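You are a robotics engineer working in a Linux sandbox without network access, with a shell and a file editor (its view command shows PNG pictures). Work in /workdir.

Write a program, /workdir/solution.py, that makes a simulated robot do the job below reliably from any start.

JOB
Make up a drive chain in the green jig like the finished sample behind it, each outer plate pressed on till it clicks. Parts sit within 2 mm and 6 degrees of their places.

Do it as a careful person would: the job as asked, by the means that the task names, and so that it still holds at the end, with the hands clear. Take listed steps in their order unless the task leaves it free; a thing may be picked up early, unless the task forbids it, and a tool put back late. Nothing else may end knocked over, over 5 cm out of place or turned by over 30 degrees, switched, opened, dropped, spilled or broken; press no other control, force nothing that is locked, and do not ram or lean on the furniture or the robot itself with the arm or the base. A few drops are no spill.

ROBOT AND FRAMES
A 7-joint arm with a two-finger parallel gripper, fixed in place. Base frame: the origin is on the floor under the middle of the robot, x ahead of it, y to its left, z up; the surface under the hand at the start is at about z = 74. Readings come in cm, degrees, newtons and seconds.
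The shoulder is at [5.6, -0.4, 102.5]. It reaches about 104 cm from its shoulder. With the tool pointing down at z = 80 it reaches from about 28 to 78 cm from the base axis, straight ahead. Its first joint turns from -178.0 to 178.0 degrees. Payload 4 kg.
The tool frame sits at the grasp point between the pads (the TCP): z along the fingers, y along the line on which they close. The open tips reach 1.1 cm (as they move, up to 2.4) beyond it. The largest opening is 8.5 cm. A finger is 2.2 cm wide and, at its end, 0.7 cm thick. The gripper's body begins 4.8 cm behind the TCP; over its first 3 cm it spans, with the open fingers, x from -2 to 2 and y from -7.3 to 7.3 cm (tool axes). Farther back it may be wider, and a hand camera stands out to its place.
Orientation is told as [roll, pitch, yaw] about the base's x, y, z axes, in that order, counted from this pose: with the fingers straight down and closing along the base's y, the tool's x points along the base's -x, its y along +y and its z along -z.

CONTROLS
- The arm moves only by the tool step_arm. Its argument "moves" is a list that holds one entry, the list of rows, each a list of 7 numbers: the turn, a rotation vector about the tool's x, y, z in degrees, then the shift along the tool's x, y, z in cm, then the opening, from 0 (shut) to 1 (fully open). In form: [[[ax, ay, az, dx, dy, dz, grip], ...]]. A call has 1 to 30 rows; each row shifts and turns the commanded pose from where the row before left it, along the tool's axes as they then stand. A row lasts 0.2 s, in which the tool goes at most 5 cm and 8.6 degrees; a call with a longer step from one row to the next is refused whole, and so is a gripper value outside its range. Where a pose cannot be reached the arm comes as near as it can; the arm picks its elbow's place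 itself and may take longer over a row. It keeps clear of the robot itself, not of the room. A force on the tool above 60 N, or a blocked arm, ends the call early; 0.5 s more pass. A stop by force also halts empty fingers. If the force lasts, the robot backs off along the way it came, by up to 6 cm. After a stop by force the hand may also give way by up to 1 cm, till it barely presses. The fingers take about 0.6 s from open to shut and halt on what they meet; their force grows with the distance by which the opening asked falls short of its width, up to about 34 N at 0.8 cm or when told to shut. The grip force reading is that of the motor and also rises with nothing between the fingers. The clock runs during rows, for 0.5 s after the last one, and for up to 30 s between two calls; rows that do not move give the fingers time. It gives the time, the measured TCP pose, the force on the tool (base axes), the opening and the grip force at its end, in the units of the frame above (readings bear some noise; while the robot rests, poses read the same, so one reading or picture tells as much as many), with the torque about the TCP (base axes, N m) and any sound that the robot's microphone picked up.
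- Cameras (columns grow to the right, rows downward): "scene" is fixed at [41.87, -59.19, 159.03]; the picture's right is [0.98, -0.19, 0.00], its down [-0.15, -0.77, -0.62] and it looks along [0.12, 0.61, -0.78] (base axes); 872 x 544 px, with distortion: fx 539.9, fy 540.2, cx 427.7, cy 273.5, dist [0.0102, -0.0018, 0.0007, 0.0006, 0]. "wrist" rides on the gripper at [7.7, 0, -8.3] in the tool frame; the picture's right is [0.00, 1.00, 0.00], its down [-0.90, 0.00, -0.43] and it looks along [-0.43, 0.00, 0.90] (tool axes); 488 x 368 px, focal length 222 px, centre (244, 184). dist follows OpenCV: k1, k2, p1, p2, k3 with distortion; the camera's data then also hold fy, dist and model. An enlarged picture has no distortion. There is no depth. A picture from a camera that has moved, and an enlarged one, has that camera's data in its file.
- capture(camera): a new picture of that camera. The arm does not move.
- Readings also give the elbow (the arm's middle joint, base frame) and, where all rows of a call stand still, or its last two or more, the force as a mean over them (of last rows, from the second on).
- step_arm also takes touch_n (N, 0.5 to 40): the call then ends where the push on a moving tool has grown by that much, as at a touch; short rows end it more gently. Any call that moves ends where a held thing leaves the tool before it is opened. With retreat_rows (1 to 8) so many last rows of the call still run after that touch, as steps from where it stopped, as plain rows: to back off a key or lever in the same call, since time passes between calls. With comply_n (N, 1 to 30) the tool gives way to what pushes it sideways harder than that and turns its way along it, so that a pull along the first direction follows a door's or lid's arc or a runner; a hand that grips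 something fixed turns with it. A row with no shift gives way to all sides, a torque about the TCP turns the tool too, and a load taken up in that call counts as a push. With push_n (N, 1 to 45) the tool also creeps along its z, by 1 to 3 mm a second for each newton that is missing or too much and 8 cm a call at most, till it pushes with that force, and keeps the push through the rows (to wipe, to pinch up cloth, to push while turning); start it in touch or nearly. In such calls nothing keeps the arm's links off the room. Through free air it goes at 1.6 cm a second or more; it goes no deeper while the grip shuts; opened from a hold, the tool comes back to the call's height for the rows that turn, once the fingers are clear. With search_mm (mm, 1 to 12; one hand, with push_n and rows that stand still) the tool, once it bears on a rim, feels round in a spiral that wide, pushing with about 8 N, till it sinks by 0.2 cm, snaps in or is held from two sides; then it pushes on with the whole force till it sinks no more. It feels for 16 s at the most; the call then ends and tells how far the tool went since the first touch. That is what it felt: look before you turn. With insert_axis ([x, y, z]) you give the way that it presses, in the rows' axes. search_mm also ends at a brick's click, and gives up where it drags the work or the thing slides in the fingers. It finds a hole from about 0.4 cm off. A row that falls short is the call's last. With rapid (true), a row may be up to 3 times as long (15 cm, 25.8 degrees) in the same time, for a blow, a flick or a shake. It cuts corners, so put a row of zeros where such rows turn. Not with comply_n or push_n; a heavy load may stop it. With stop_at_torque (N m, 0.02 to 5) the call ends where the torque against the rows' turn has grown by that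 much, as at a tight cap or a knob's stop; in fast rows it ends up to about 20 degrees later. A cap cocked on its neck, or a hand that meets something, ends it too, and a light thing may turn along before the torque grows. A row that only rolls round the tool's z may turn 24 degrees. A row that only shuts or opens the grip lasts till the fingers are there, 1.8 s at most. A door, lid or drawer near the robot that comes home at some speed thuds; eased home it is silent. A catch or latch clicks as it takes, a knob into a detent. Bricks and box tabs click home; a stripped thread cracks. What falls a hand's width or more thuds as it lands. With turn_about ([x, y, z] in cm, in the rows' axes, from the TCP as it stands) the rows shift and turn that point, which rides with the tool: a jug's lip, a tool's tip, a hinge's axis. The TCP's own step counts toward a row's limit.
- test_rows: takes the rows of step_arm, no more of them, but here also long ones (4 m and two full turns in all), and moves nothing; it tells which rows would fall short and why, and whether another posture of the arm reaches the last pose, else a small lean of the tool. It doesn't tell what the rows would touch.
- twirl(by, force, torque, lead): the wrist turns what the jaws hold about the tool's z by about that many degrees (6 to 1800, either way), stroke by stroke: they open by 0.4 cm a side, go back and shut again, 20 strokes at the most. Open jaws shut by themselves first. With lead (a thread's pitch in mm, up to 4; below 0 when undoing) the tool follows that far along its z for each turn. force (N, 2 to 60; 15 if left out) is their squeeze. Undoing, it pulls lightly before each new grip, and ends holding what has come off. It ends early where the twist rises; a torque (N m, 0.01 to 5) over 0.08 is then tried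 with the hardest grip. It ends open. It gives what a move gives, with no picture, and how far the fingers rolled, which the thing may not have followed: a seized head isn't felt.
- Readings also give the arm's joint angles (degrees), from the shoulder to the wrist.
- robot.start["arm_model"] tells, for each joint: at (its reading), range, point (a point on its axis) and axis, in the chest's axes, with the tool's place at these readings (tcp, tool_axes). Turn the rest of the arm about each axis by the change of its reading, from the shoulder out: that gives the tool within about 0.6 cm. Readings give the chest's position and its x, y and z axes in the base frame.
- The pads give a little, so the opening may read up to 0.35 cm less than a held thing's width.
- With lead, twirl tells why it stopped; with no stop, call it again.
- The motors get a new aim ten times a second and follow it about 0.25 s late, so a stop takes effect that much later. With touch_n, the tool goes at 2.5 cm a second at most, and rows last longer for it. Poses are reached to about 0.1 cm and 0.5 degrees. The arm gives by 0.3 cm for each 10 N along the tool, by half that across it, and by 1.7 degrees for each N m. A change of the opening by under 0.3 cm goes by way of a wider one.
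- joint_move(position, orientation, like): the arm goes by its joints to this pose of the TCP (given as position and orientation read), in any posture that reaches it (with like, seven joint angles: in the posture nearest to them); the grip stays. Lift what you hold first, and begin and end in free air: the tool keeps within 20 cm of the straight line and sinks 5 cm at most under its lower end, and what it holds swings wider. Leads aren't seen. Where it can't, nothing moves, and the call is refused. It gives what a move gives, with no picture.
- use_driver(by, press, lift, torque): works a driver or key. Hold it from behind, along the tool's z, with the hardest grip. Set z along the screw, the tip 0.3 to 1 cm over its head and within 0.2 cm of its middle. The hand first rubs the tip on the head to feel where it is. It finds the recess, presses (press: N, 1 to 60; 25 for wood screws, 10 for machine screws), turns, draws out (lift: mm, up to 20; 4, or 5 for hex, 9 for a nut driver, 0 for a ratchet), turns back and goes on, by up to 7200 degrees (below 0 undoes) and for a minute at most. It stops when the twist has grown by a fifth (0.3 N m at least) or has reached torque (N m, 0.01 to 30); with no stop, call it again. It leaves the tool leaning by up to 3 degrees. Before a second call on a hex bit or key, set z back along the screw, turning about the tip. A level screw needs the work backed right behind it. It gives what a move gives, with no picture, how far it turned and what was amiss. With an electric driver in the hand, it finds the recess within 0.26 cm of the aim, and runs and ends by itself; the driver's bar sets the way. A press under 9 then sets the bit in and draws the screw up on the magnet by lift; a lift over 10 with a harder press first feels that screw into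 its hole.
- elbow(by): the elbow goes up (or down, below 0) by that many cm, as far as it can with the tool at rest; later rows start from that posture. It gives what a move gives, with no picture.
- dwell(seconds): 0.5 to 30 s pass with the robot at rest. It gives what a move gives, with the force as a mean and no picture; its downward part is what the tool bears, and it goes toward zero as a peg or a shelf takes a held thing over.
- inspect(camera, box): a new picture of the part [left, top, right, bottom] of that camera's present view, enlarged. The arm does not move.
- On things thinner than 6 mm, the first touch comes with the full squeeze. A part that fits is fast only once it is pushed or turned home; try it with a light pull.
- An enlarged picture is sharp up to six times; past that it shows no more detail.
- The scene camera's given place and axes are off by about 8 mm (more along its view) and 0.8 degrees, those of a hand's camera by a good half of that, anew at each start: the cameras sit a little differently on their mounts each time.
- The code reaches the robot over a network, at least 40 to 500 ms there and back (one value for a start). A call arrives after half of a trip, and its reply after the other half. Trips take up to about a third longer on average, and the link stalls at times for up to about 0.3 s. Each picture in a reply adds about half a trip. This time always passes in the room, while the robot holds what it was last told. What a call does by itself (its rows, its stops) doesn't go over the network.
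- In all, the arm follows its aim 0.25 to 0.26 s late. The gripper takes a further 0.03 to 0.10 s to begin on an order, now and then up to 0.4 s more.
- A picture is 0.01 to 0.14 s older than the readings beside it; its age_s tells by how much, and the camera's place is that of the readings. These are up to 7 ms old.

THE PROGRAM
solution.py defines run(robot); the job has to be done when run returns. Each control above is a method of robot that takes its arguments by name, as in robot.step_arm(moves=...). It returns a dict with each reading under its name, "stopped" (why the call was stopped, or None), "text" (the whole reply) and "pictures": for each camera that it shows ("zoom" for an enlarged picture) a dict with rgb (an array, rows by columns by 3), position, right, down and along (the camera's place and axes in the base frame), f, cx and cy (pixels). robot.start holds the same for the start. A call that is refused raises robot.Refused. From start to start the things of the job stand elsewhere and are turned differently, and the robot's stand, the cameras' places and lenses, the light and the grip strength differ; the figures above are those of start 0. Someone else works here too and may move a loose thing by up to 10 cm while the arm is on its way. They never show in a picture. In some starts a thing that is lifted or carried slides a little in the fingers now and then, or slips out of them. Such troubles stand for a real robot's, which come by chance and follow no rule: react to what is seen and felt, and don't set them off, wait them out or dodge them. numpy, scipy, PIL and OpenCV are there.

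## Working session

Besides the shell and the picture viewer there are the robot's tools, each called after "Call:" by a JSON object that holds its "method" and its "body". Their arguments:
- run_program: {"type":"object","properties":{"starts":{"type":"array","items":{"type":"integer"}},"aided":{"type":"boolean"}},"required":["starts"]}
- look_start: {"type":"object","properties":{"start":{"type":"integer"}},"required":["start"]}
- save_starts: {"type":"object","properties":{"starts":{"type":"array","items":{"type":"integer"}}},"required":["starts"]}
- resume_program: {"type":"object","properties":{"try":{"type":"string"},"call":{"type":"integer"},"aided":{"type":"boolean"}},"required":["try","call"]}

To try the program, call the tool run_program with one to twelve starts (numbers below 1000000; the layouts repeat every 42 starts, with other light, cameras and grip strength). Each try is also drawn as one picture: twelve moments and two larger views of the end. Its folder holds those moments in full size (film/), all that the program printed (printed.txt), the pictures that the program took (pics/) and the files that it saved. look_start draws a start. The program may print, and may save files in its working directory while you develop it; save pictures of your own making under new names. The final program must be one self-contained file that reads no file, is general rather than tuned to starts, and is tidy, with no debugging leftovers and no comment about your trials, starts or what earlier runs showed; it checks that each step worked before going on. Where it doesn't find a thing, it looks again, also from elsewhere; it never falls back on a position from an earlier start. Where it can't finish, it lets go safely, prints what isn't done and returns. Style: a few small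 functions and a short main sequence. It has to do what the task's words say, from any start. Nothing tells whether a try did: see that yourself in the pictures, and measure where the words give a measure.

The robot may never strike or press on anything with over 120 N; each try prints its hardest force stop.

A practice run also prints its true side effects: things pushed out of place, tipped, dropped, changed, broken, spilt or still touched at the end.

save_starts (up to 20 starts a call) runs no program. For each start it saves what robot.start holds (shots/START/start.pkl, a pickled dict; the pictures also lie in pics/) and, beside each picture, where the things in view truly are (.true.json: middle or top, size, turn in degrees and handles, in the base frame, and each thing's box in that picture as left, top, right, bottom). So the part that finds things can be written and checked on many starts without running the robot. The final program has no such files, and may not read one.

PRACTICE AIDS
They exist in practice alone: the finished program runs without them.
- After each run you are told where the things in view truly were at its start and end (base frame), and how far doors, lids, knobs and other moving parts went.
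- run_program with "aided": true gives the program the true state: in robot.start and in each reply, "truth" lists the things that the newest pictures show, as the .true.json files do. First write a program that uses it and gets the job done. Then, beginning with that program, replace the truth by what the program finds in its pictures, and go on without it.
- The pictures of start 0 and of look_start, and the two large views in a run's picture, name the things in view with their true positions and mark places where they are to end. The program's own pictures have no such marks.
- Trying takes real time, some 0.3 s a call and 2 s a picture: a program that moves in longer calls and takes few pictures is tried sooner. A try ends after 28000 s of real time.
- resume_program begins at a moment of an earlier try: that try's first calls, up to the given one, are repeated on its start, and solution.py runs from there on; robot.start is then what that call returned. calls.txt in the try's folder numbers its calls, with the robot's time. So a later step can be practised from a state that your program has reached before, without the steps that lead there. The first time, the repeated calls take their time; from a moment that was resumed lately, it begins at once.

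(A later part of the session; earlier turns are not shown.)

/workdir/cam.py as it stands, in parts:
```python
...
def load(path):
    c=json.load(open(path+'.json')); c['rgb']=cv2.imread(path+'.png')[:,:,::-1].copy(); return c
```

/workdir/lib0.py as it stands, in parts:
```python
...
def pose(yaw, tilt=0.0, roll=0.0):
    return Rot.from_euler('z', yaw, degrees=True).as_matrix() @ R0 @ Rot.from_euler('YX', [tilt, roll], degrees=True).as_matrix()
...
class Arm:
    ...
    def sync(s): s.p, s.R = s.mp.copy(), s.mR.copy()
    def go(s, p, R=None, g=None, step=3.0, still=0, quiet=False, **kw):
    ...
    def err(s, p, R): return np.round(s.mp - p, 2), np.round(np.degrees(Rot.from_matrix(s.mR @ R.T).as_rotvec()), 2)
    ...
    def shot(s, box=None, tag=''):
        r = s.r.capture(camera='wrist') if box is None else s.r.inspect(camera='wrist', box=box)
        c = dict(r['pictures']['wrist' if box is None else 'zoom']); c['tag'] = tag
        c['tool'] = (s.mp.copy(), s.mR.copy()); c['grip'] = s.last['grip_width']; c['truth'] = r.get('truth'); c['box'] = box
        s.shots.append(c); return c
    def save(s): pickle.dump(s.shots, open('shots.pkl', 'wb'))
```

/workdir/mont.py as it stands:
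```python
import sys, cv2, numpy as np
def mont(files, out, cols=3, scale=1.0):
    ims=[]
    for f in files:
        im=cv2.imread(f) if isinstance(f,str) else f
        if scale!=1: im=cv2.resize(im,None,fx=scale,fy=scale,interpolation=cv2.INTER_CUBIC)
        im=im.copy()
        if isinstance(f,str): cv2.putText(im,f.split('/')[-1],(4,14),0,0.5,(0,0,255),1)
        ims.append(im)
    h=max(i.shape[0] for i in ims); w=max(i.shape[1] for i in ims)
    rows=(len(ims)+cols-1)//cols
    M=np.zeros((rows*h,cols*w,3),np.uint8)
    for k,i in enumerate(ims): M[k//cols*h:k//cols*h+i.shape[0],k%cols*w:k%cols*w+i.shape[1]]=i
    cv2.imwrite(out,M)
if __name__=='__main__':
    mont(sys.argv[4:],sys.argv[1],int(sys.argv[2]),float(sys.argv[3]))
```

```bash
cd /workdir; sed 's/array(//g; s/)//g; s/ \+/ /g' $(ls -d runs/*/ | tail -1)printed.txt | sed 's/| wrist_torque.*| joint angles[^|]*//' | cut -c1-330
```

```text
go [ 60. -20. 84.] -> time: 3.8 | position: [59.85, -20.24, 83.88] | orientation: [0.0, 0.0, -90.1] | force: [0.0, 0.7, -0.8] | mean force: [0.05, -0.32, -0.72] | stopped None
start ([-0.15, -0.24, -0.12], [ 0. , 0. , -0.1] [-47.0, 61.2, -59.9, 73.3, 52.3, 73.6, 77.2]
ax0 +1 ([-0.08, -0.14, -0.14], [ 0. , -0.1, -0. ] [-46.8, 61.3, -59.9, 73.1, 52.3, 73.6, 77.2]
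ax0 +1 ([-0.08, -0.02, -0.11], [ 0. , -0.1, -0. ] [-46.7, 61.3, -59.9, 73.2, 52.2, 73.6, 77.0]
ax0 +1 ([-0.04, -0.05, -0.03], [ 0. , -0.1, -0. ] [-46.6, 61.3, -59.9, 72.8, 52.2, 73.8, 77.2]
ax0 +1 ([-0.08, 0.05, -0.02], [ 0. , -0.1, -0. ] [-46.5, 61.2, -59.9, 72.9, 52.2, 73.7, 77.1]
ax0 +1 ([ 0. , -0.07, 0.11], [ 0. , -0.1, -0. ] [-46.5, 61.2, -59.9, 72.5, 52.1, 74.0, 77.3]
ax0 +1 ([-0.05, 0.05, 0.07], [ 0. , -0.1, -0. ] [-46.4, 61.2, -59.9, 72.6, 52.1, 73.9, 77.2]
ax0 -1 ([ 0.09, -0.01, 0.12], [ 0. , -0.1, -0. ] [-46.3, 61.3, -59.8, 72.4, 52.1, 74.0, 77.3]
ax0 -1 ([0.03, 0.04, 0.07], [ 0. , -0.1, -0. ] [-46.4, 61.2, -59.8, 72.6, 52.1, 73.9, 77.2]
ax0 -1 ([0.07, 0.04, 0.06], [ 0. , -0.1, -0. ] [-46.4, 61.2, -59.8, 72.6, 52.1, 73.9, 77.2]
ax0 -1 ([0.01, 0.04, 0.08], [ 0. , -0.1, -0. ] [-46.5, 61.1, -59.8, 72.9, 52.0, 73.8, 77.1]
ax0 -1 ([0.05, 0.05, 0.07], [ 0. , -0.1, -0. ] [-46.5, 61.1, -59.8, 72.9, 52.0, 73.8, 77.1]
ax0 -1 ([0.01, 0.08, 0.05], [ 0. , -0.1, -0. ] [-46.6, 61.0, -59.9, 73.1, 52.0, 73.7, 77.0]
ax1 +1 ([-0.02, 0.03, -0.05], [ 0. , -0.1, -0. ] [-46.6, 61.1, -59.8, 73.2, 52.1, 73.5, 77.0]
ax1 +1 ([-0.02, -0.02, -0.04], [ 0. , -0.1, -0. ] [-46.6, 61.1, -59.8, 73.2, 52.1, 73.5, 77.0]
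ax1 +1 ([-0.01, 0.05, -0.04], [ 0. , -0.1, -0. ] [-46.5, 61.1, -59.8, 73.2, 52.1, 73.5, 76.9]
ax1 +1 ([-0.01, 0. , -0.03], [ 0. , -0.1, -0. ] [-46.5, 61.1, -59.8, 73.2, 52.1, 73.5, 76.9]
ax1 +1 ([ 0.03, 0.07, -0.03], [ 0. , -0.1, -0. ] [-46.4, 61.1, -59.8, 73.3, 52.0, 73.5, 76.8]
ax1 +1 ([-0.07, 0.03, -0.03], [ 0. , -0.1, -0. ] [-46.5, 61.0, -59.8, 73.5, 52.0, 73.4, 76.7]
ax1 -1 ([-0.1 , -0.04, -0.04], [ 0. , -0.1, -0. ] [-46.6, 61.0, -59.8, 73.5, 52.0, 73.4, 76.8]
ax1 -1 ([-0.1 , 0.02, -0.04], [ 0. , -0.1, -0. ] [-46.6, 61.0, -59.8, 73.5, 52.0, 73.4, 76.8]
ax1 -1 ([-0.1 , 0.06, -0.04], [ 0. , -0.1, -0. ] [-46.6, 61.0, -59.8, 73.5, 52.0, 73.4, 76.8]
ax1 -1 ([ 0.01, -0.01, 0.07], [ 0. , -0.1, -0. ] [-46.6, 61.0, -59.8, 73.1, 51.9, 73.6, 77.1]
ax1 -1 ([-0.03, -0.07, 0.07], [ 0. , -0.1, -0. ] [-46.7, 61.0, -59.8, 73.1, 51.9, 73.6, 77.2]
ax1 -1 ([-0.03, -0.02, 0.07], [ 0. , -0.1, -0. ] [-46.7, 61.0, -59.8, 73.1, 51.9, 73.6, 77.2]
ax2 +1 ([-0.03, -0.02, 0.03], [ 0. , -0.1, -0. ] [-46.7, 61.0, -59.8, 73.1, 51.9, 73.6, 77.2]
ax2 +1 ([-0.03, -0.02, -0.01], [ 0. , -0.1, -0. ] [-46.7, 61.0, -59.8, 73.1, 51.9, 73.6, 77.2]
ax2 +1 ([-0.04, -0.02, 0.06], [ 0. , -0.1, -0. ] [-46.7, 60.9, -59.8, 73.0, 51.9, 73.7, 77.2]
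ax2 +1 ([-0.08, 0. , 0.01], [ 0. , -0.1, -0. ] [-46.7, 60.8, -59.8, 73.2, 51.9, 73.6, 77.1]
ax2 +1 ([ 0.01, 0.01, -0.07], [ 0. , -0.1, -0. ] [-46.6, 61.0, -59.7, 73.0, 51.9, 73.7, 77.2]
ax2 +1 ([-0.12, 0.02, -0. ], [ 0. , -0.1, -0. ] [-46.7, 60.8, -59.8, 73.2, 51.8, 73.7, 77.2]
ax2 -1 ([-0.12, 0.03, 0.02], [ 0. , -0.1, -0. ] [-46.7, 60.8, -59.8, 73.2, 51.8, 73.7, 77.2]
ax2 -1 ([0. , 0.01, 0.07], [ 0. , -0.1, -0. ] [-46.6, 60.9, -59.7, 73.0, 51.8, 73.8, 77.3]
ax2 -1 ([0. , 0. , 0.13], [ 0. , -0.1, -0. ] [-46.6, 60.8, -59.7, 73.0, 51.8, 73.8, 77.3]
ax2 -1 ([-0.1 , 0.04, 0.05], [ 0. , -0.1, -0. ] [-46.7, 60.8, -59.7, 73.3, 51.8, 73.6, 77.1]
ax2 -1 ([-0.1 , 0.04, 0.09], [ 0. , -0.1, -0. ] [-46.7, 60.8, -59.7, 73.3, 51.8, 73.6, 77.1]
ax2 -1 ([-0.13, 0.03, 0.04], [ 0. , -0.1, -0. ] [-46.7, 60.9, -59.7, 73.4, 51.9, 73.4, 77.1]
plain ([-0.11, 0.05, 0.06], [ 0. , -0.1, -0. ] [-46.6, 60.8, -59.3, 73.3, 51.6, 73.3, 77.2]
plain ([-0.05, 0.11, 0.06], [ 0. , -0.1, -0. ] [-46.4, 60.6, -59.1, 73.3, 51.3, 73.2, 77.3]
plain ([ 0.01, 0.09, -0.1 ], [ 0. , -0.1, -0. ] [-46.5, 61.0, -59.5, 73.2, 51.8, 73.3, 77.1]
plain ([ 0.04, 0.19, -0.03], [ 0. , -0.1, -0. ] [-46.5, 61.2, -60.0, 73.2, 52.2, 73.7, 76.8]
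plain ([0.18, 0.09, 0.07], [ 0. , -0.1, -0. ] [-46.3, 61.2, -59.8, 72.6, 52.0, 73.9, 77.2]
from above ([0.06, 0.07, 0.19], [ 0. , -0.1, -0. ] [-46.3, 60.7, -59.2, 72.9, 51.3, 73.5, 77.5]
from above ([-0.12, 0.16, 0.07], [ 0. , -0.1, -0. ] [-46.5, 60.7, -59.4, 73.4, 51.6, 73.3, 77.1]
from above ([-0.04, 0.04, -0.06], [-0. , 0.1, 0.1] [-46.5, 61.1, -59.7, 73.0, 52.0, 73.8, 77.2]
from above ([ 0.04, 0.06, -0.07], [-0. , 0.2, 0.1] [-46.4, 61.3, -59.9, 72.8, 52.3, 74.0, 77.1]
from above ([-0.01, 0.11, -0.07], [-0. , 0.1, 0.1] [-46.2, 61.0, -59.2, 72.9, 51.6, 73.5, 77.3]
dither ([-0.06, 0.09, -0.04], [-0.1, -0. , 0.3] [-46.4, 60.9, -59.4, 73.2, 51.8, 73.4, 77.3]
dither ([0. , 0.02, 0.02], [0., 0., 0.] [-46.5, 61.1, -59.8, 72.9, 52.0, 73.8, 77.2]
dither ([-0.14, 0.07, 0.04], [-0.2, -0. , -0. ] [-46.4, 60.5, -58.8, 73.5, 51.3, 73.1, 77.3]
dither ([ 0.02, 0.17, -0.04], [-0.1, 0.2, 0.3] [-46.1, 60.8, -59.0, 72.9, 51.5, 73.6, 77.5]
dither ([-0.03, 0.04, 0. ], [-0.1, 0.1, 0.3] [-46.3, 60.9, -59.3, 73.0, 51.7, 73.6, 77.5]
go [ 60. -24. 74.5] -> time: 128.5 | position: [59.93, -23.88, 76.4] | orientation: [-0.2, -0.1, -89.7] | force: [-0.7, 0.6, 0.1] | stopped in row 13: the force on the tool changed by as much as was asked; the commanded pose now lies on the row's line, as far along as the tool got | stopped stopped in row 13: the force on the to
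0.0 [59.95, -23.88, 76.4] [-0.07, 0.03, 0.02] 0.0
go [ 60. -24. 74.5] -> time: 136.1 | position: [60.05, -24.04, 76.42] | orientation: [-0.2, -0.1, -90.3] | force: [-0.5, -0.8, 0.4] | stopped in row 12: the force on the tool changed by as much as was asked; the commanded pose now lies on the row's line, as far along as the tool got | stopped stopped in row 12: the force on the 
0.07 [59.98, -24.01, 76.42] [0.05, -0.26, 0.45] 0.6
go [ 60. -24. 74.5] -> time: 143.6 | position: [60.04, -24.05, 76.43] | orientation: [0.0, 0.2, -90.2] | force: [-0.1, -0.6, 0.7] | stopped in row 11: the force on the tool changed by as much as was asked; the commanded pose now lies on the row's line, as far along as the tool got | stopped stopped in row 11: the force on the to
0.2 [60.05, -24.05, 76.44] [-0.03, 0.13, 0.08] 1.67
go [ 60. -24. 74.5] -> time: 151.3 | position: [59.98, -23.95, 76.38] | orientation: [0.1, 0.2, -89.8] | force: [-0.4, 0.2, 1.6] | stopped in row 12: the force on the tool changed by as much as was asked; the commanded pose now lies on the row's line, as far along as the tool got | stopped stopped in row 12: the force on the too
0.3 [60.0, -23.95, 76.39] [-0.06, -0.12, 0.37] 2.6
go [ 60. -24. 74.5] -> time: 159.5 | position: [59.99, -24.04, 76.21] | orientation: [0.0, -0.2, -89.7] | force: [-0.6, 0.5, 0.2] | stopped in row 15: the force on the tool changed by as much as was asked; the commanded pose now lies on the row's line, as far along as the tool got | stopped stopped in row 15: the force on the to
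0.5 [59.92, -23.93, 76.19] [0.18, 0.1, 0.08] 4.31
go [ 60. -24. 74.5] -> time: 169.3 | position: [60.07, -24.03, 75.08] | orientation: [0.0, 0.2, -90.5] | force: [0.3, 0.5, 0.2] | stopped in row 22: the force on the tool changed by as much as was asked; the commanded pose now lies on the row's line, as far along as the tool got | stopped stopped in row 22: the force on the tool
1.0 [60.07, -24.03, 75.09] [0.07, 0.16, 0.39] 8.5
```

```bash
cd /workdir; cat >> lib0.py <<'EOF'
def short(r):
    t = r['text'].replace('\n', ' | ')
    return ' | '.join(x[:150] for x in t.split(' | ') if not x.startswith(('chest', 'elbow', 'joint', 'wrist_t', 'truth')))
brief = short
TIP = 2.41
EOF
cat > e3.py <<'EOF'
def run(robot):
    a = Arm(robot)
    JX, JY = 69.02, 1.968
    BOX = [183, 180, 305, 272]
    def truth(name, near):
        t = a.shots[-1]['truth']
        t = [x for x in t if x['name'] == name]
        if t: print('   truth', min(t, key=lambda x: np.linalg.norm(np.array(x['centre'][:2]) - near[:2])))
    def at(p, R=None, g=None):
        R = a.R if R is None else R
        a.go(p, R, g, still=2, quiet=True); a.sync(); a.go(p, R, still=2, quiet=True)
    def pick(name, xy, yaw, tipz, opening):
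        at([*xy, 80], pose(yaw), opening / 8.5); a.shot(BOX, 'over ' + name)
        a.go([*xy, tipz + TIP], step=0.5, still=1, touch_n=5); a.shot(BOX, 'around')
        a.go(a.p, g=0); a.shot(BOX, 'shut')
        a.go([*xy, 82], step=1.5, still=1); a.shot(BOX, 'held'); truth(name, a.mp)
    def put(name, y, yaw, hover, opening, push):
        a.go([JX, y, 83], pose(yaw), quiet=True); at([JX, y, hover]); print('hover', a.mp); a.shot(BOX, 'hover'); truth(name, a.mp)
        a.go([JX, y, hover - 3], step=0.15, touch_n=4); a.shot(BOX, 'touch'); truth(name, a.mp)
        if push:
            a.go(a.p, still=3, push_n=push, search_mm=3); a.sync(); a.shot(BOX, 'pushed'); truth(name, a.mp)
        a.go(a.p, g=opening / 8.5); a.go(a.p + [0, 0, 3], step=1, quiet=True); a.shot(BOX, 'left'); truth(name, a.mp)
        a.go([JX, y, 84], quiet=True)
    a.go([51, -2, 90], pose(-120), quiet=True)
    pick('pin link', [51.2, -2.0], -251, 74.6, 3.8); put('pin link', JY - 7.62, -180, 80, 3.2, 0)
    pick('pin link', [52.1, 9.7], -187, 74.6, 2.5); put('pin link', JY - 3.81, -90, 80, 1.6, 0)
    pick('roller link', [55.1, -8.2], -120, 74.4, 3.2); put('roller link', JY - 5.715, -90, 81.8, 2.6, 0)
    pick('roller link', [47.4, -19.2], -156, 74.4, 3.2); put('roller link', JY - 9.525, -90, 81.8, 2.6, 0)
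    pick('outer plate', [60.5, -1.9], -89, 75.1, 2.8); put('outer plate', JY - 7.62, -90, 81.2, 2.6, 0)
    at([JX, JY - 7.62, 81.5], pose(-90), 0.7 / 8.5)
    a.go(a.p - [0, 0, 2], step=0.15, touch_n=4)
    for f in (10, 20, 30, 40):
        a.go(a.p, still=4, push_n=f); a.sync()
        if 'click' in a.last['text']: break
    a.go(a.p + [0, 0, 3], g=0.4, quiet=True); a.shot(BOX, 'pressed'); truth('outer plate', a.mp)
    a.save()
EOF
cat lib0.py e3.py > solution.py; cat > last.sh <<'EOF'
ls -d /workdir/runs/*/ | tail -1
EOF
```

```text
(no output)
```

Call:
{"method": "run_program", "body": {"starts": [0], "aided": true}}

```text
start 0: the program ran to its end; ended at 151 s after 105 calls; force stops 0; side effects: none; picture: runs/006_start0/film.png
truly, at the start (base frame, cm): pin link middle [52.1, 9.7, 75.1], turned -7.0 degrees; pin link middle [75.8, -2.2, 75.1], turned 140.0 degrees; pin link middle [51.2, -2.0, 75.1], turned -161.0 degrees; pin link middle [54.6, 34.0, 75.1], turned 133.0 degrees; pin link middle [47.6, 15.1, 75.1], turned 104.0 degrees; roller link middle [55.1, -8.2, 74.7], turned -120.0 degrees; roller link middle [75.6, -8.6, 74.7], turned -156.0 degrees; roller link middle [84.6, -16.0, 74.7], turned -7.0 degrees; roller link middle [47.4, -19.2, 74.7], turned -156.0 degrees; roller link middle [49.6, -33.7, 74.7], turned -177.0 degrees; roller link middle [74.5, 14.5, 74.7], turned 141.0 degrees; outer plate middle [60.3, 11.3, 75.3], turned -89.0 degrees; outer plate middle [60.4, 4.7, 75.3], turned -89.0 degrees; outer plate middle [60.5, -1.9, 75.3], turned -89.0 degrees; outer plate middle [60.7, -8.5, 75.3], turned -89.0 degrees; outer plate middle [60.8, -15.1, 75.3], turned -89.0 degrees
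truly, at the end (base frame, cm): pin link middle [69.0, -1.8, 77.5], turned 89.0 degrees; pin link middle [75.9, -2.2, 75.1], turned 138.0 degrees; pin link middle [69.0, -5.6, 77.5], turned -90.0 degrees; pin link middle [54.6, 34.0, 75.1], turned 133.0 degrees; pin link middle [47.6, 15.1, 75.1], turned 104.0 degrees; roller link middle [69.0, -3.7, 77.4], turned -89.0 degrees; roller link middle [75.6, -8.6, 74.7], turned -156.0 degrees; roller link middle [84.6, -16.0, 74.7], turned -7.0 degrees; roller link middle [69.0, -7.5, 77.4], turned -91.0 degrees; roller link middle [49.6, -33.7, 74.7], turned -177.0 degrees; roller link middle [74.5, 14.5, 74.7], turned 141.0 degrees; outer plate middle [60.3, 11.3, 75.3], turned -89.0 degrees; outer plate middle [60.4, 4.7, 75.3], turned -89.0 degrees; outer plate middle [73.5, -2.5, 74.7], turned 6.0 degrees; outer plate middle [60.7, -8.5, 75.3], turned -89.0 degrees; outer plate middle [60.8, -15.1, 75.3], turned -89.0 degrees
 'foot_top_z': [79.0, 79.4]}
go [69.02 -5.65 78.2 ] -> time: 131.8 | position: [69.09, -5.5, 80.77] | orientation: [0.0, 0.0, -90.2] | force: [-0.2, -0.1, -0.1] | grip_width: 1.58 | grip_force: 33.6 | stopped in row 7: the force on the tool changed by as much as was asked; the commanded pose now lies on the row's line, as far along as the tool got | stopped stopped in row 7: the force on the tool changed by as much as was asked; the commanded pose now lies on the row's line, as far along as the tool got
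   truth {'name': 'outer plate', 'centre': [69.1, -5.2, 78.7], 'size': [3.5, 1.6, 0.2], 'yaw': -90.0, 'tilt': 4, 'foot_top_z': [78.6, 78.9]}
go [69.09 -5.5  80.77] -> time: 133.8 | position: [69.09, -5.48, 80.78] | orientation: [0.0, 0.0, -90.1] | force: [-0.8, 1.1, 1.2] | mean force: [0.31, 0.03, 0.03] | grip_width: 2.59 | grip_force: 0.1 | stopped None
   truth {'name': 'outer plate', 'centre': [69.1, -5.2, 78.7], 'size': [3.5, 1.6, 0.2], 'yaw': -90.0, 'tilt': 0, 'foot_top_z': [78.6, 78.9]}
go [69.02 -5.65 79.5 ] -> time: 141.9 | position: [69.1, -5.73, 81.27] | orientation: [0.0, 0.0, -90.1] | force: [-0.9, -0.5, 0.1] | grip_width: 0.6 | grip_force: 0.1 | stopped in row 5: the force on the tool changed by as much as was asked; the commanded pose now lies on the row's line, as far along as the tool got | stopped stopped in row 5: the force on the tool changed by as much as was asked; the commanded pose now lies on the row's line, as far along as the tool got
go [69.1  -5.73 81.27] -> time: 143.8 | position: [69.19, -5.73, 81.22] | orientation: [0.3, -0.1, -90.2] | force: [-1.0, -0.6, 9.6] | mean force: [-1.7, -0.03, 8.57] | grip_width: 0.6 | grip_force: 0.0 | stopped None
go [69.19 -5.73 81.22] -> time: 145.7 | position: [69.3, -5.72, 81.19] | orientation: [0.6, -0.1, -90.2] | force: [-3.4, 0.7, 20.0] | mean force: [-3.78, 0.08, 17.77] | grip_width: 0.6 | grip_force: 0.3 | stopped None
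go [69.3  -5.72 81.19] -> time: 147.6 | position: [69.41, -5.72, 81.19] | orientation: [0.9, -0.1, -90.2] | force: [-5.4, 0.2, 30.6] | mean force: [-4.6, 0.73, 27.57] | grip_width: 0.63 | grip_force: 0.8 | stopped None
go [69.41 -5.72 81.19] -> time: 149.5 | position: [69.58, -5.75, 81.15] | orientation: [1.0, -0.2, -90.3] | force: [-6.4, 0.4, 41.7] | mean force: [-6.59, 0.38, 37.46] | grip_width: 0.63 | grip_force: 0.7 | stopped None
   truth {'name': 'outer plate', 'centre': [73.5, -2.5, 74.7], 'size': [3.5, 1.6, 0.2], 'yaw': 6.0, 'tilt': 168, 'foot_top_z': [74.2, 75.2]}
```

```bash
cd /workdir; sed "s/ \+/ /g; s/| stopped.*//; s/'name': //; s/'size': [^]]*\], //; s/time: [0-9.]* | //; s/position: //; s/orientation: //" $(sh last.sh)printed.txt | cut -c1-330
```

```text
go [51.2 -2. 77.01] -> [51.26, -1.96, 76.97] | [0.1, -0.1, 109.1] | force: [-0.1, -0.3, -0.2] | grip_width: 3.83 | grip_force: 0.0 
go [51.2 -2. 77.01] -> [51.26, -1.96, 77.0] | [0.1, -0.1, 109.1] | force: [0.4, -0.5, -0.2] | mean force: [-0.19, -0.07, 0.07] | grip_width: 2.48 | grip_force: 34.3 
go [51.2 -2. 82. ] -> [51.31, -2.16, 82.11] | [0.1, -0.1, 109.1] | force: [-0.8, 0.2, 1.0] | grip_width: 2.48 | grip_force: 34.0 
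 truth {'pin link', 'centre': [51.3, -2.2, 80.2], 'yaw': -161.0, 'tilt': 0, 'foot_top_z': [79.1, 81.3]}
hover [68.98 -5.58 80.08]
 truth {'pin link', 'centre': [69.0, -5.6, 78.2], 'yaw': -90.0, 'tilt': 0, 'foot_top_z': [77.0, 79.3]}
go [69.02 -5.65 77. ] -> [68.95, -5.59, 79.39] | [0.2, 0.2, -180.0] | force: [0.8, 0.0, -0.2] | grip_width: 2.48 | grip_force: 34.1 
 truth {'pin link', 'centre': [69.0, -5.6, 77.5], 'yaw': -90.0, 'tilt': 0, 'foot_top_z': [76.4, 78.6]}
go [68.95 -5.59 79.39] -> [68.86, -5.54, 79.41] | [0.2, 0.2, -180.0] | force: [-0.1, -0.3, 0.1] | mean force: [0.17, 0.06, 0.1] | grip_width: 3.22 | grip_force: 0.0 
 truth {'pin link', 'centre': [69.0, -5.6, 77.5], 'yaw': -90.0, 'tilt': 0, 'foot_top_z': [76.4, 78.6]}
go [52.1 9.7 77.01] -> [51.96, 9.92, 77.04] | [0.2, -0.1, 172.7] | force: [-0.6, 0.6, 0.1] | grip_width: 2.56 | grip_force: 0.0 
go [52.1 9.7 77.01] -> [51.97, 9.9, 77.07] | [0.2, -0.1, 172.7] | force: [0.4, 0.2, -0.3] | mean force: [0.3, 0.02, 0.12] | grip_width: 0.62 | grip_force: 32.5 
go [52.1 9.7 82. ] -> [52.03, 9.82, 82.1] | [0.2, -0.1, 172.7] | force: [0.1, -0.5, -0.5] | grip_width: 0.62 | grip_force: 31.9 
 truth {'pin link', 'centre': [52.2, 9.8, 80.1], 'yaw': -7.0, 'tilt': 1, 'foot_top_z': [79.0, 81.3]}
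hover [69.01 -1.81 80.18]
 truth {'pin link', 'centre': [69.0, -1.6, 78.2], 'yaw': 90.0, 'tilt': 0, 'foot_top_z': [77.1, 79.4]}
go [69.02 -1.84 77. ] -> [69.12, -1.69, 79.67] | [-0.1, 0.0, -90.0] | force: [-0.9, -0.3, 0.0] | grip_width: 0.62 | grip_force: 32.0 
 truth {'pin link', 'centre': [69.1, -1.5, 77.7], 'yaw': 90.0, 'tilt': 0, 'foot_top_z': [76.6, 78.9]}
go [69.12 -1.69 79.67] -> [69.1, -1.82, 79.67] | [-0.1, 0.1, -90.0] | force: [0.1, -0.6, -0.1] | mean force: [-0.04, 0.11, 0.18] | grip_width: 1.58 | grip_force: 0.1 
 truth {'pin link', 'centre': [69.0, -1.6, 77.6], 'yaw': 88.0, 'tilt': 4, 'foot_top_z': [76.4, 78.8]}
go [55.1 -8.2 76.81] -> [55.11, -8.06, 76.63] | [-0.3, -0.2, -120.1] | force: [-0.5, 0.5, -1.0] | grip_width: 3.23 | grip_force: 0.1 
go [55.1 -8.2 76.81] -> [55.11, -8.08, 76.65] | [-0.2, -0.2, -120.1] | force: [-0.1, 0.3, -0.1] | mean force: [-0.13, 0.01, -0.25] | grip_width: 1.81 | grip_force: 33.9 
go [55.1 -8.2 82. ] -> [55.26, -8.16, 81.87] | [-0.2, -0.2, -120.1] | force: [-0.6, 1.0, 0.1] | grip_width: 1.81 | grip_force: 33.9 
 truth {'roller link', 'centre': [55.2, -8.2, 79.9], 'yaw': -120.0, 'tilt': 0, 'foot_top_z': [79.2, 80.6]}
hover [69.15 -3.67 81.8 ]
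 truth {'roller link', 'centre': [69.1, -3.8, 79.9], 'yaw': -90.0, 'tilt': 0, 'foot_top_z': [79.2, 80.6]}
go [69.02 -3.75 78.8 ] -> [69.2, -3.7, 81.3] | [-0.2, 0.1, -90.1] | force: [-1.1, 0.4, 0.8] | grip_width: 1.81 | grip_force: 33.6 
 truth {'roller link', 'centre': [69.2, -3.8, 79.4], 'yaw': -90.0, 'tilt': 0, 'foot_top_z': [78.7, 80.1]}
go [69.2 -3.7 81.3] -> [69.1, -3.8, 81.31] | [-0.2, 0.1, -90.1] | force: [0.5, -0.2, 0.6] | mean force: [-0.12, -0.09, -0.11] | grip_width: 2.65 | grip_force: 0.0 
 truth {'roller link', 'centre': [69.1, -3.8, 79.0], 'yaw': -93.0, 'tilt': 14, 'foot_top_z': [77.8, 80.2]}
go [ 47.4 -19.2 76.81] -> [47.16, -18.98, 76.83] | [-0.3, -0.1, -155.8] | force: [0.5, -0.7, -0.1] | grip_width: 3.22 | grip_force: 0.0 
go [ 47.4 -19.2 76.81] -> [47.16, -18.99, 76.85] | [-0.3, 0.0, -155.8] | force: [0.1, 0.5, -0.2] | mean force: [0.09, 0.28, 0.08] | grip_width: 1.81 | grip_force: 33.8 
go [ 47.4 -19.2 82. ] -> [47.14, -18.87, 82.08] | [-0.3, 0.0, -155.8] | force: [-0.1, 0.7, 0.9] | grip_width: 1.81 | grip_force: 33.2 
 truth {'roller link', 'centre': [47.3, -18.8, 80.0], 'yaw': -156.0, 'tilt': 0, 'foot_top_z': [79.2, 80.7]}
hover [68.93 -7.52 81.67]
 truth {'roller link', 'centre': [68.9, -7.4, 79.5], 'yaw': -90.0, 'tilt': 0, 'foot_top_z': [78.8, 80.3]}
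go [69.02 -7.56 78.8 ] -> [68.96, -7.63, 79.47] | [-0.3, 0.3, -89.7] | force: [0.9, -0.4, -0.8] | grip_width: 1.81 | grip_force: 33.2 
 truth {'roller link', 'centre': [69.0, -7.5, 77.4], 'yaw': -90.0, 'tilt': 0, 'foot_top_z': [76.7, 78.1]}
go [68.96 -7.63 79.47] -> [68.93, -7.66, 79.53] | [-0.3, -0.1, -89.8] | force: [0.9, 0.1, -0.2] | mean force: [0.0, -0.25, -0.07] | grip_width: 2.63 | grip_force: 0.1 
 truth {'roller link', 'centre': [69.0, -7.5, 77.4], 'yaw': -90.0, 'tilt': 0, 'foot_top_z': [76.6, 78.1]}
go [60.5 -1.9 77.51] -> [60.4, -2.19, 77.38] | [0.0, -0.1, -88.7] | force: [0.1, -0.7, 0.1] | grip_width: 2.83 | grip_force: 0.2 
go [60.5 -1.9 77.51] -> [60.42, -2.2, 77.41] | [0.0, -0.2, -88.7] | force: [0.6, -0.5, -1.0] | mean force: [0.25, -0.09, -0.07] | grip_width: 1.58 | grip_force: 33.9 
go [60.5 -1.9 82. ] -> [60.4, -2.12, 81.84] | [0.0, -0.2, -88.7] | force: [0.0, 0.5, 0.2] | grip_width: 1.58 | grip_force: 33.8 
 truth {'outer plate', 'centre': [60.4, -1.9, 79.8], 'yaw': -89.0, 'tilt': 4, 'foot_top_z': [79.6, 80.0]}
hover [69.04 -5.6 81.28]
 truth {'outer plate', 'centre': [69.0, -5.3, 79.2], 'yaw': -90.0, 'tilt': 4, 'foot_top_z': [79.0, 79.4]}
go [69.02 -5.65 78.2 ] -> [69.09, -5.5, 80.77] | [0.0, 0.0, -90.2] | force: [-0.2, -0.1, -0.1] | grip_width: 1.58 | grip_force: 33.6 
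 truth {'outer plate', 'centre': [69.1, -5.2, 78.7], 'yaw': -90.0, 'tilt': 4, 'foot_top_z': [78.6, 78.9]}
go [69.09 -5.5 80.77] -> [69.09, -5.48, 80.78] | [0.0, 0.0, -90.1] | force: [-0.8, 1.1, 1.2] | mean force: [0.31, 0.03, 0.03] | grip_width: 2.59 | grip_force: 0.1 
 truth {'outer plate', 'centre': [69.1, -5.2, 78.7], 'yaw': -90.0, 'tilt': 0, 'foot_top_z': [78.6, 78.9]}
go [69.02 -5.65 79.5 ] -> [69.1, -5.73, 81.27] | [0.0, 0.0, -90.1] | force: [-0.9, -0.5, 0.1] | grip_width: 0.6 | grip_force: 0.1 
go [69.1 -5.73 81.27] -> [69.19, -5.73, 81.22] | [0.3, -0.1, -90.2] | force: [-1.0, -0.6, 9.6] | mean force: [-1.7, -0.03, 8.57] | grip_width: 0.6 | grip_force: 0.0 
go [69.19 -5.73 81.22] -> [69.3, -5.72, 81.19] | [0.6, -0.1, -90.2] | force: [-3.4, 0.7, 20.0] | mean force: [-3.78, 0.08, 17.77] | grip_width: 0.6 | grip_force: 0.3 
go [69.3 -5.72 81.19] -> [69.41, -5.72, 81.19] | [0.9, -0.1, -90.2] | force: [-5.4, 0.2, 30.6] | mean force: [-4.6, 0.73, 27.57] | grip_width: 0.63 | grip_force: 0.8 
go [69.41 -5.72 81.19] -> [69.58, -5.75, 81.15] | [1.0, -0.2, -90.3] | force: [-6.4, 0.4, 41.7] | mean force: [-6.59, 0.38, 37.46] | grip_width: 0.63 | grip_force: 0.7 
 truth {'outer plate', 'centre': [73.5, -2.5, 74.7], 'yaw': 6.0, 'tilt': 168, 'foot_top_z': [74.2, 75.2]}
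```

```bash
cd /workdir; python3 -c "
import pickle, numpy as np, cv2
from mont import mont
S=pickle.load(open('runs/006_start0/shots.pkl','rb'))
print([(i,c['tag']) for i,c in enumerate(S)])
mont([S[i]['rgb'][:,:,::-1] for i in (1,3,4,10,11,13,17,18,26,31,32,34)],'v/a.png',3,1)
"
```

```text
[(0, 'over pin link'), (1, 'around'), (2, 'shut'), (3, 'held'), (4, 'hover'), (5, 'touch'), (6, 'left'), (7, 'over pin link'), (8, 'around'), (9, 'shut'), (10, 'held'), (11, 'hover'), (12, 'touch'), (13, 'left'), (14, 'over roller link'), (15, 'around'), (16, 'shut'), (17, 'held'), (18, 'hover'), (19, 'touch'), (20, 'left'), (21, 'over roller link'), (22, 'around'), (23, 'shut'), (24, 'held'), (25, 'hover'), (26, 'touch'), (27, 'left'), (28, 'over outer plate'), (29, 'around'), (30, 'shut'), (31, 'held'), (32, 'hover'), (33, 'touch'), (34, 'left'), (35, 'pressed')]
```

View /workdir/v/a.png

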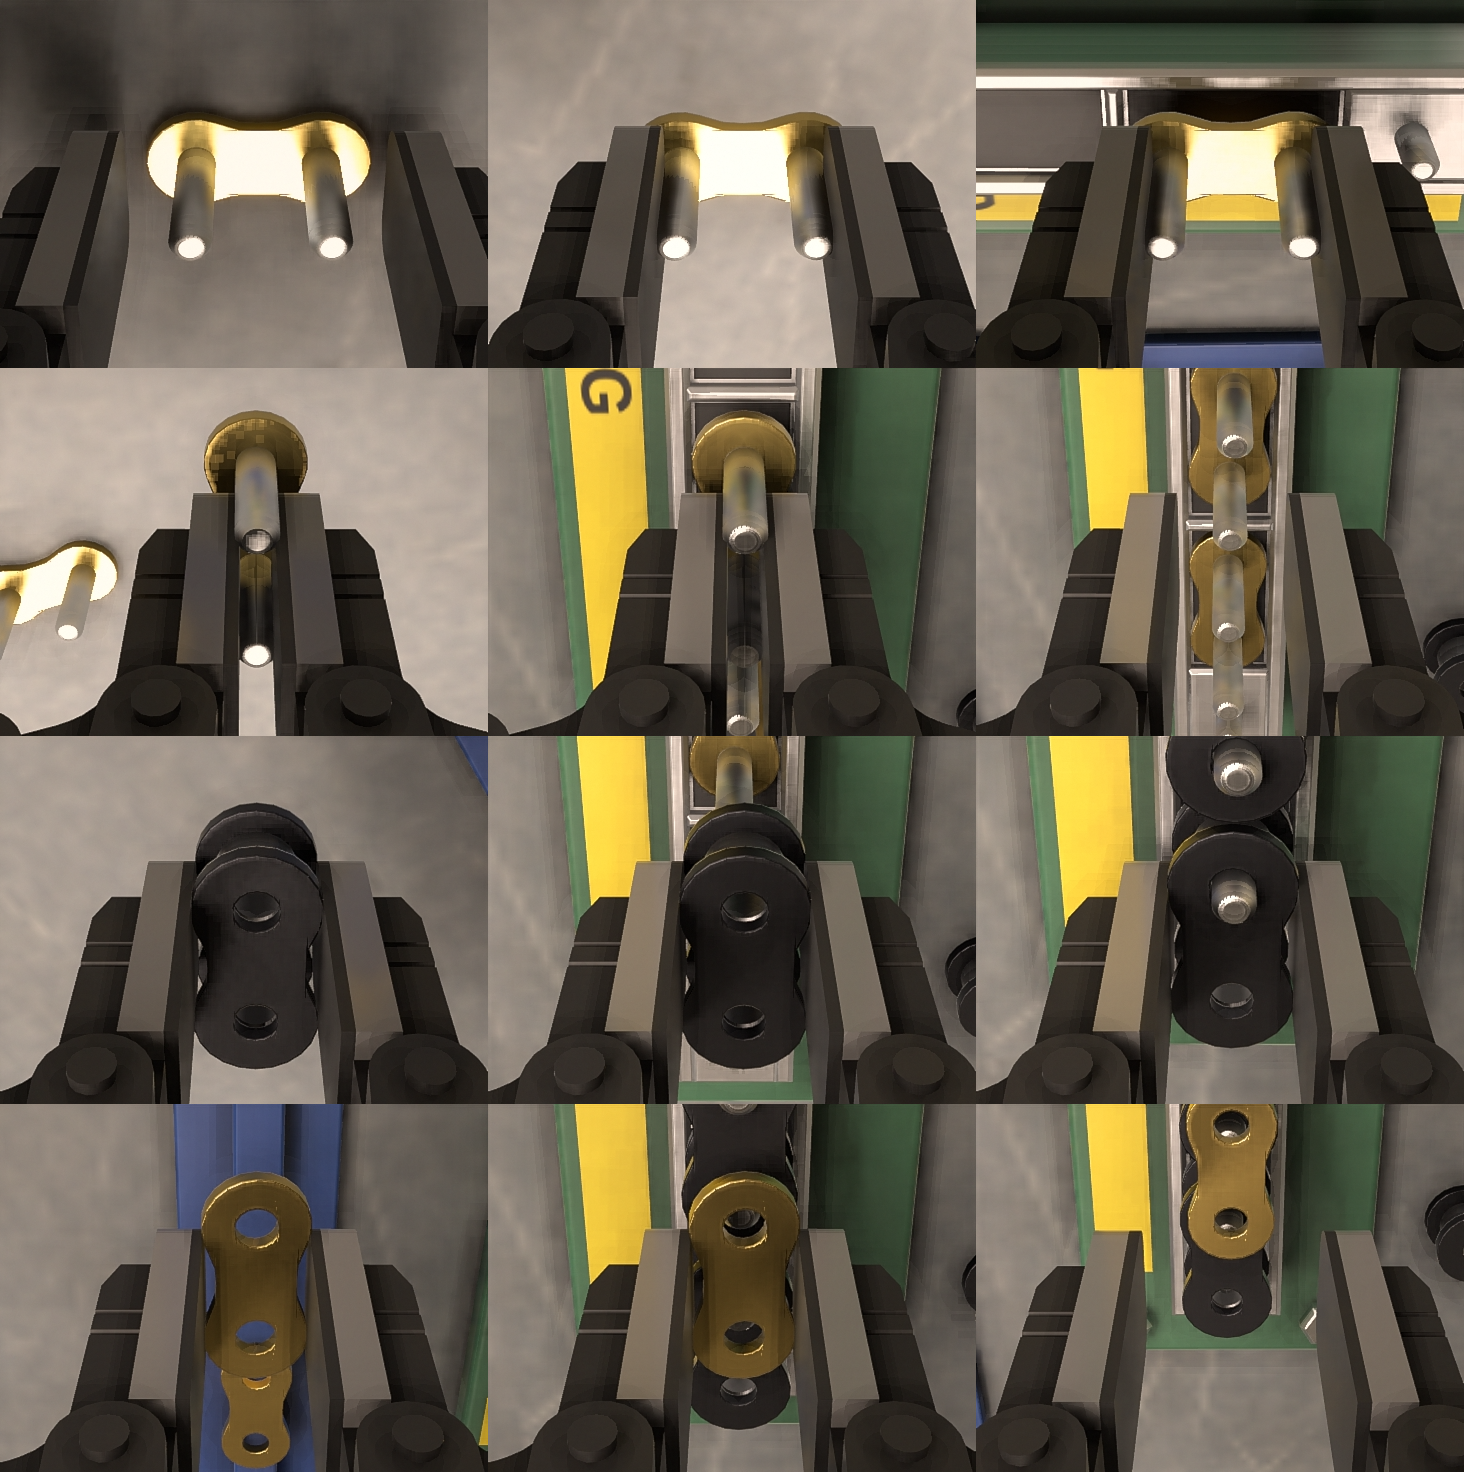

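```bash
cd /workdir; cat > e4.py <<'EOF'
def run(robot):
    a = Arm(robot)
    def show(): 
        e, o = a.err(a.p, a.R); return '%+.0f %+.0f %+.0f (%+.0f %+.0f %+.0f)' % (*(e * 100), *(o * 10))
    a.go([66, -20, 84], pose(-90), 0.2, still=3, quiet=True); print('start', show())
    out = []
    for k in range(8):
        a.go(a.p, quiet=True); out.append(show())
    print('still', *out, sep=' | ')
    for name, kw in (('comply', dict(comply_n=25)), ('touch', dict(touch_n=6)), ('plain', {})):
        for ax in range(3):
            out = []
            for s in [1] * 5 + [-1] * 5:
                d = np.zeros(3); d[ax] = 0.03 * s
                a.go(a.p + d, quiet=True, **kw); out.append(show())
            print(name, ax, *out, sep=' | ')
        out = []
        for s in [1] * 5 + [-1] * 5:
            a.go(a.p, Rot.from_euler('z', .15 * s, degrees=True).as_matrix() @ a.R, quiet=True, **kw); out.append(show())
        print(name, 'yaw', *out, sep=' | ')
        out = []
        for s in [-1, -1, -1, 3] * 2:
            a.go(a.p + [0, 0, s * .8], step=.2, quiet=True, **kw); out.append(show())
        print(name, 'down', *out, sep=' | ')
EOF
cat lib0.py e4.py > solution.py
```

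```text
(no output)
```

Call:
{"method": "run_program", "body": {"starts": [0], "aided": true}}

```text
start 0: the program ran to its end; ended at 198 s after 153 calls; force stops 0; side effects: none; picture: runs/007_start0/film.png
truly, at the start (base frame, cm): pin link middle [52.1, 9.7, 75.1], turned -7.0 degrees; pin link middle [75.8, -2.2, 75.1], turned 140.0 degrees; pin link middle [51.2, -2.0, 75.1], turned -161.0 degrees; pin link middle [54.6, 34.0, 75.1], turned 133.0 degrees; pin link middle [47.6, 15.1, 75.1], turned 104.0 degrees; roller link middle [55.1, -8.2, 74.7], turned -120.0 degrees; roller link middle [75.6, -8.6, 74.7], turned -156.0 degrees; roller link middle [84.6, -16.0, 74.7], turned -7.0 degrees; roller link middle [47.4, -19.2, 74.7], turned -156.0 degrees; roller link middle [49.6, -33.7, 74.7], turned -177.0 degrees; roller link middle [74.5, 14.5, 74.7], turned 141.0 degrees; outer plate middle [60.3, 11.3, 75.3], turned -89.0 degrees; outer plate middle [60.4, 4.7, 75.3], turned -89.0 degrees; outer plate middle [60.5, -1.9, 75.3], turned -89.0 degrees; outer plate middle [60.7, -8.5, 75.3], turned -89.0 degrees; outer plate middle [60.8, -15.1, 75.3], turned -89.0 degrees
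truly, at the end (base frame, cm): pin link middle [52.1, 9.7, 75.1], turned -7.0 degrees; pin link middle [51.2, -2.0, 75.1], turned -161.0 degrees; pin link middle [54.6, 34.0, 75.1], turned 133.0 degrees; pin link middle [47.6, 15.1, 75.1], turned 104.0 degrees; roller link middle [55.1, -8.2, 74.7], turned -120.0 degrees; roller link middle [75.6, -8.6, 74.7], turned -156.0 degrees; roller link middle [84.6, -16.0, 74.7], turned -7.0 degrees; roller link middle [47.4, -19.2, 74.7], turned -156.0 degrees; roller link middle [49.6, -33.7, 74.7], turned -177.0 degrees; outer plate middle [60.4, 4.7, 75.3], turned -89.0 degrees; outer plate middle [60.5, -1.9, 75.3], turned -89.0 degrees; outer plate middle [60.7, -8.5, 75.3], turned -89.0 degrees; outer plate middle [60.8, -15.1, 75.3], turned -89.0 degrees; plate rail middle [60.5, -1.9, 74.6], turned -89.0 degrees
 +1) | -23 -1 -30 (+2 +0 +1) | -27 -9 -24 (+2 +0 -0) | -23 -4 -31 (+2 -1 +1)
touch | 0 | -28 -6 -35 (+2 +0 +1) | -30 -6 -34 (+2 +0 +1) | -24 +2 -34 (+2 +0 +1) | -27 +2 -33 (+2 +0 +1) | -18 +1 -34 (+2 +0 +1) | -17 -10 -32 (+2 +0 +1) | -26 -10 -34 (+2 +0 -0) | -22 -6 -37 (+2 +0 +1) | -19 -6 -37 (+2 +0 +1) | -26 -5 -34 (+2 +0 -0)
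touch | 1 | -26 -7 -35 (+2 +0 +1) | -26 -10 -34 (+2 +0 +1) | -23 -3 -36 (+2 +0 -0) | -24 -4 -24 (+2 +0 +1) | -23 -8 -33 (+2 +0 -0) | -24 -5 -34 (+2 +0 +1) | -24 -2 -34 (+2 +0 +1) | -25 -12 -32 (+2 +0 +1) | -24 -8 -33 (+2 +0 +1) | -24 -5 -33 (+2 +0 +1)
touch | 2 | -24 -5 -36 (+2 +0 +1) | -24 -5 -39 (+2 +0 +1) | -26 -16 -31 (+2 +0 +1) | -22 -4 -24 (+2 +0 +1) | -22 -5 -28 (+2 +0 +1) | -34 -1 -39 (+2 +0 -0) | -28 +1 -30 (+2 +0 +1) | -29 -1 -35 (+2 +0 +1) | -29 -1 -32 (+2 +0 +1) | -29 -1 -29 (+2 +0 +1)
touch | yaw | -29 -1 -29 (+2 +0 -0) | -29 -1 -29 (+2 +0 -2) | -29 -1 -28 (+2 +0 +2) | -28 +0 -39 (+2 +0 -0) | -18 -3 -41 (+2 +0 -2) | -18 -3 -40 (+2 +0 -0) | -28 -2 -27 (+2 +0 +2) | -28 -1 -30 (+2 +0 +3) | -18 +8 -31 (+2 +0 -2) | -19 -3 -27 (+2 +0 +1)
touch | down | -23 +7 -30 (+2 +0 +1) | -27 +1 -26 (+2 +0 +1) | -30 -5 -27 (+2 +0 +1) | -22 -9 -43 (+2 +0 +1) | -25 -6 -38 (+2 +0 +1) | -28 -5 -46 (+2 +0 +1) | -30 -9 -32 (+2 +0 +1) | -20 -4 -51 (+2 +0 +1)
plain | 0 | -25 -4 -55 (+2 +0 +1) | -27 -5 -54 (+2 +0 +1) | -21 -4 -44 (+2 +0 +1) | -11 +2 -39 (+2 +0 +1) | -21 -5 -51 (+2 +0 +1) | -24 -4 -48 (+2 +0 +1) | -17 -2 -43 (+2 +0 +1) | -29 -1 -42 (+2 +0 +1) | -27 -2 -44 (+2 +0 +1) | -21 -9 -54 (+2 +0 +1)
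plain | 1 | -20 +1 -43 (+2 +0 +1) | -20 -4 -44 (+2 +0 +1) | -20 -7 -44 (+2 +0 +1) | -19 -0 -45 (+2 +0 +1) | -19 -6 -52 (+2 +0 +1) | -18 -2 -42 (+2 +0 +1) | -19 +1 -43 (+2 +0 +1) | -19 +4 -43 (+2 +0 +1) | -21 -5 -40 (+2 +0 +1) | -21 -1 -41 (+2 +0 +1)
plain | 2 | -21 -1 -44 (+2 +0 +1) | -21 -1 -47 (+2 +0 +1) | -20 +2 -42 (+2 +0 +1) | -30 +1 -43 (+2 +0 +1) | -30 +2 -46 (+2 +0 +1) | -23 -9 -45 (+2 +0 +1) | -28 +0 -49 (+2 +0 +1) | -26 -2 -43 (+2 +0 +1) | -36 -1 -52 (+2 +0 +1) | -35 +0 -48 (+2 +0 +1)
plain | yaw | -30 -2 -51 (+2 +0 -0) | -30 -5 -46 (+2 +0 -2) | -29 -4 -42 (+2 +0 +2) | -29 -4 -35 (+2 +0 -0) | -19 -6 -34 (+2 +0 -2) | -19 -6 -33 (+2 +0 -0) | -19 -6 -45 (+2 +0 +2) | -18 +5 -44 (+2 +0 +3) | -19 +2 -54 (+2 +0 -0) | -19 -9 -52 (+2 +0 +1)
plain | down | -19 -12 -46 (+2 +0 +1) | -27 -10 -44 (+2 +0 +1) | -19 +3 -42 (+2 +0 +1) | -31 -7 -45 (+2 -1 +1) | -22 -3 -58 (+2 +0 +1) | -30 -13 -50 (+2 +0 +1) | -36 -10 -53 (+2 +0 +1) | -20 -6 -56 (+2 +0 +1)
```

```bash
cd /workdir; head -12 $(sh last.sh)printed.txt
```

```text
start -24 -8 -22 (+2 +0 -0)
still | -24 -6 -21 (+2 +0 +1) | -24 -6 -22 (+2 +0 +1) | -24 -6 -22 (+2 +0 +1) | -24 -7 -22 (+2 +0 +1) | -24 -7 -22 (+2 +0 +1) | -24 -7 -22 (+2 +0 +1) | -24 -7 -22 (+2 +0 +1) | -24 -6 -22 (+2 +0 +1)
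comply | 0 | -27 -7 -22 (+2 +0 +1) | -22 -6 -23 (+2 +0 +1) | -24 -7 -22 (+2 +0 +1) | -28 -7 -23 (+2 +0 +1) | -30 -7 -23 (+2 +0 +1) | -27 -7 -23 (+2 +0 +1) | -24 -7 -23 (+2 +0 +1) | -21 -7 -23 (+2 +0 +1) | -18 -7 -23 (+2 +0 +1) | -26 -8 -19 (+2 +0 -0)
comply | 1 | -26 -9 -21 (+2 +0 +1) | -23 +1 -24 (+2 +0 +1) | -24 -3 -23 (+2 +0 +1) | -24 -6 -23 (+2 +0 +1) | -23 -9 -23 (+2 +0 +1) | -23 -6 -23 (+2 +0 +1) | -23 -3 -23 (+2 +0 +1) | -23 -0 -23 (+2 +0 +1) | -24 +3 -23 (+2 +0 +1) | -24 -7 -22 (+2 +0 -0)
comply | 2 | -23 -6 -25 (+2 +0 +1) | -25 -5 -15 (+2 +0 +1) | -26 -5 -20 (+2 +0 +1) | -25 -5 -23 (+2 +0 +1) | -27 -4 -17 (+2 +0 +1) | -25 -5 -25 (+2 +0 +1) | -25 -4 -21 (+2 +0 +1) | -25 -4 -18 (+2 +0 +1) | -25 -5 -15 (+2 +0 +1) | -26 -5 -21 (+2 +0 +1)
comply | yaw | -26 -6 -20 (+2 +0 -0) | -26 -5 -20 (+2 +0 -2) | -26 -6 -19 (+2 +0 +2) | -26 -5 -20 (+2 +0 -0) | -26 -5 -20 (+2 +0 -2) | -26 -5 -20 (+2 +0 -0) | -26 -5 -20 (+2 +0 +2) | -26 -5 -20 (+2 +0 +3) | -26 -5 -20 (+2 +0 -2) | -26 -5 -19 (+2 +0 +1)
comply | down | -21 -6 -22 (+2 +0 +1) | -27 -3 -25 (+2 +0 +1) | -22 -5 -19 (+2 +0 -0) | -22 -2 -19 (+2 -1 +1) | -23 -1 -25 (+2 +0 +1) | -23 -1 -30 (+2 +0 +1) | -27 -9 -24 (+2 +0 -0) | -23 -4 -31 (+2 -1 +1)
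touch | 0 | -28 -6 -35 (+2 +0 +1) | -30 -6 -34 (+2 +0 +1) | -24 +2 -34 (+2 +0 +1) | -27 +2 -33 (+2 +0 +1) | -18 +1 -34 (+2 +0 +1) | -17 -10 -32 (+2 +0 +1) | -26 -10 -34 (+2 +0 -0) | -22 -6 -37 (+2 +0 +1) | -19 -6 -37 (+2 +0 +1) | -26 -5 -34 (+2 +0 -0)
touch | 1 | -26 -7 -35 (+2 +0 +1) | -26 -10 -34 (+2 +0 +1) | -23 -3 -36 (+2 +0 -0) | -24 -4 -24 (+2 +0 +1) | -23 -8 -33 (+2 +0 -0) | -24 -5 -34 (+2 +0 +1) | -24 -2 -34 (+2 +0 +1) | -25 -12 -32 (+2 +0 +1) | -24 -8 -33 (+2 +0 +1) | -24 -5 -33 (+2 +0 +1)
touch | 2 | -24 -5 -36 (+2 +0 +1) | -24 -5 -39 (+2 +0 +1) | -26 -16 -31 (+2 +0 +1) | -22 -4 -24 (+2 +0 +1) | -22 -5 -28 (+2 +0 +1) | -34 -1 -39 (+2 +0 -0) | -28 +1 -30 (+2 +0 +1) | -29 -1 -35 (+2 +0 +1) | -29 -1 -32 (+2 +0 +1) | -29 -1 -29 (+2 +0 +1)
touch | yaw | -29 -1 -29 (+2 +0 -0) | -29 -1 -29 (+2 +0 -2) | -29 -1 -28 (+2 +0 +2) | -28 +0 -39 (+2 +0 -0) | -18 -3 -41 (+2 +0 -2) | -18 -3 -40 (+2 +0 -0) | -28 -2 -27 (+2 +0 +2) | -28 -1 -30 (+2 +0 +3) | -18 +8 -31 (+2 +0 -2) | -19 -3 -27 (+2 +0 +1)
touch | down | -23 +7 -30 (+2 +0 +1) | -27 +1 -26 (+2 +0 +1) | -30 -5 -27 (+2 +0 +1) | -22 -9 -43 (+2 +0 +1) | -25 -6 -38 (+2 +0 +1) | -28 -5 -46 (+2 +0 +1) | -30 -9 -32 (+2 +0 +1) | -20 -4 -51 (+2 +0 +1)
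```

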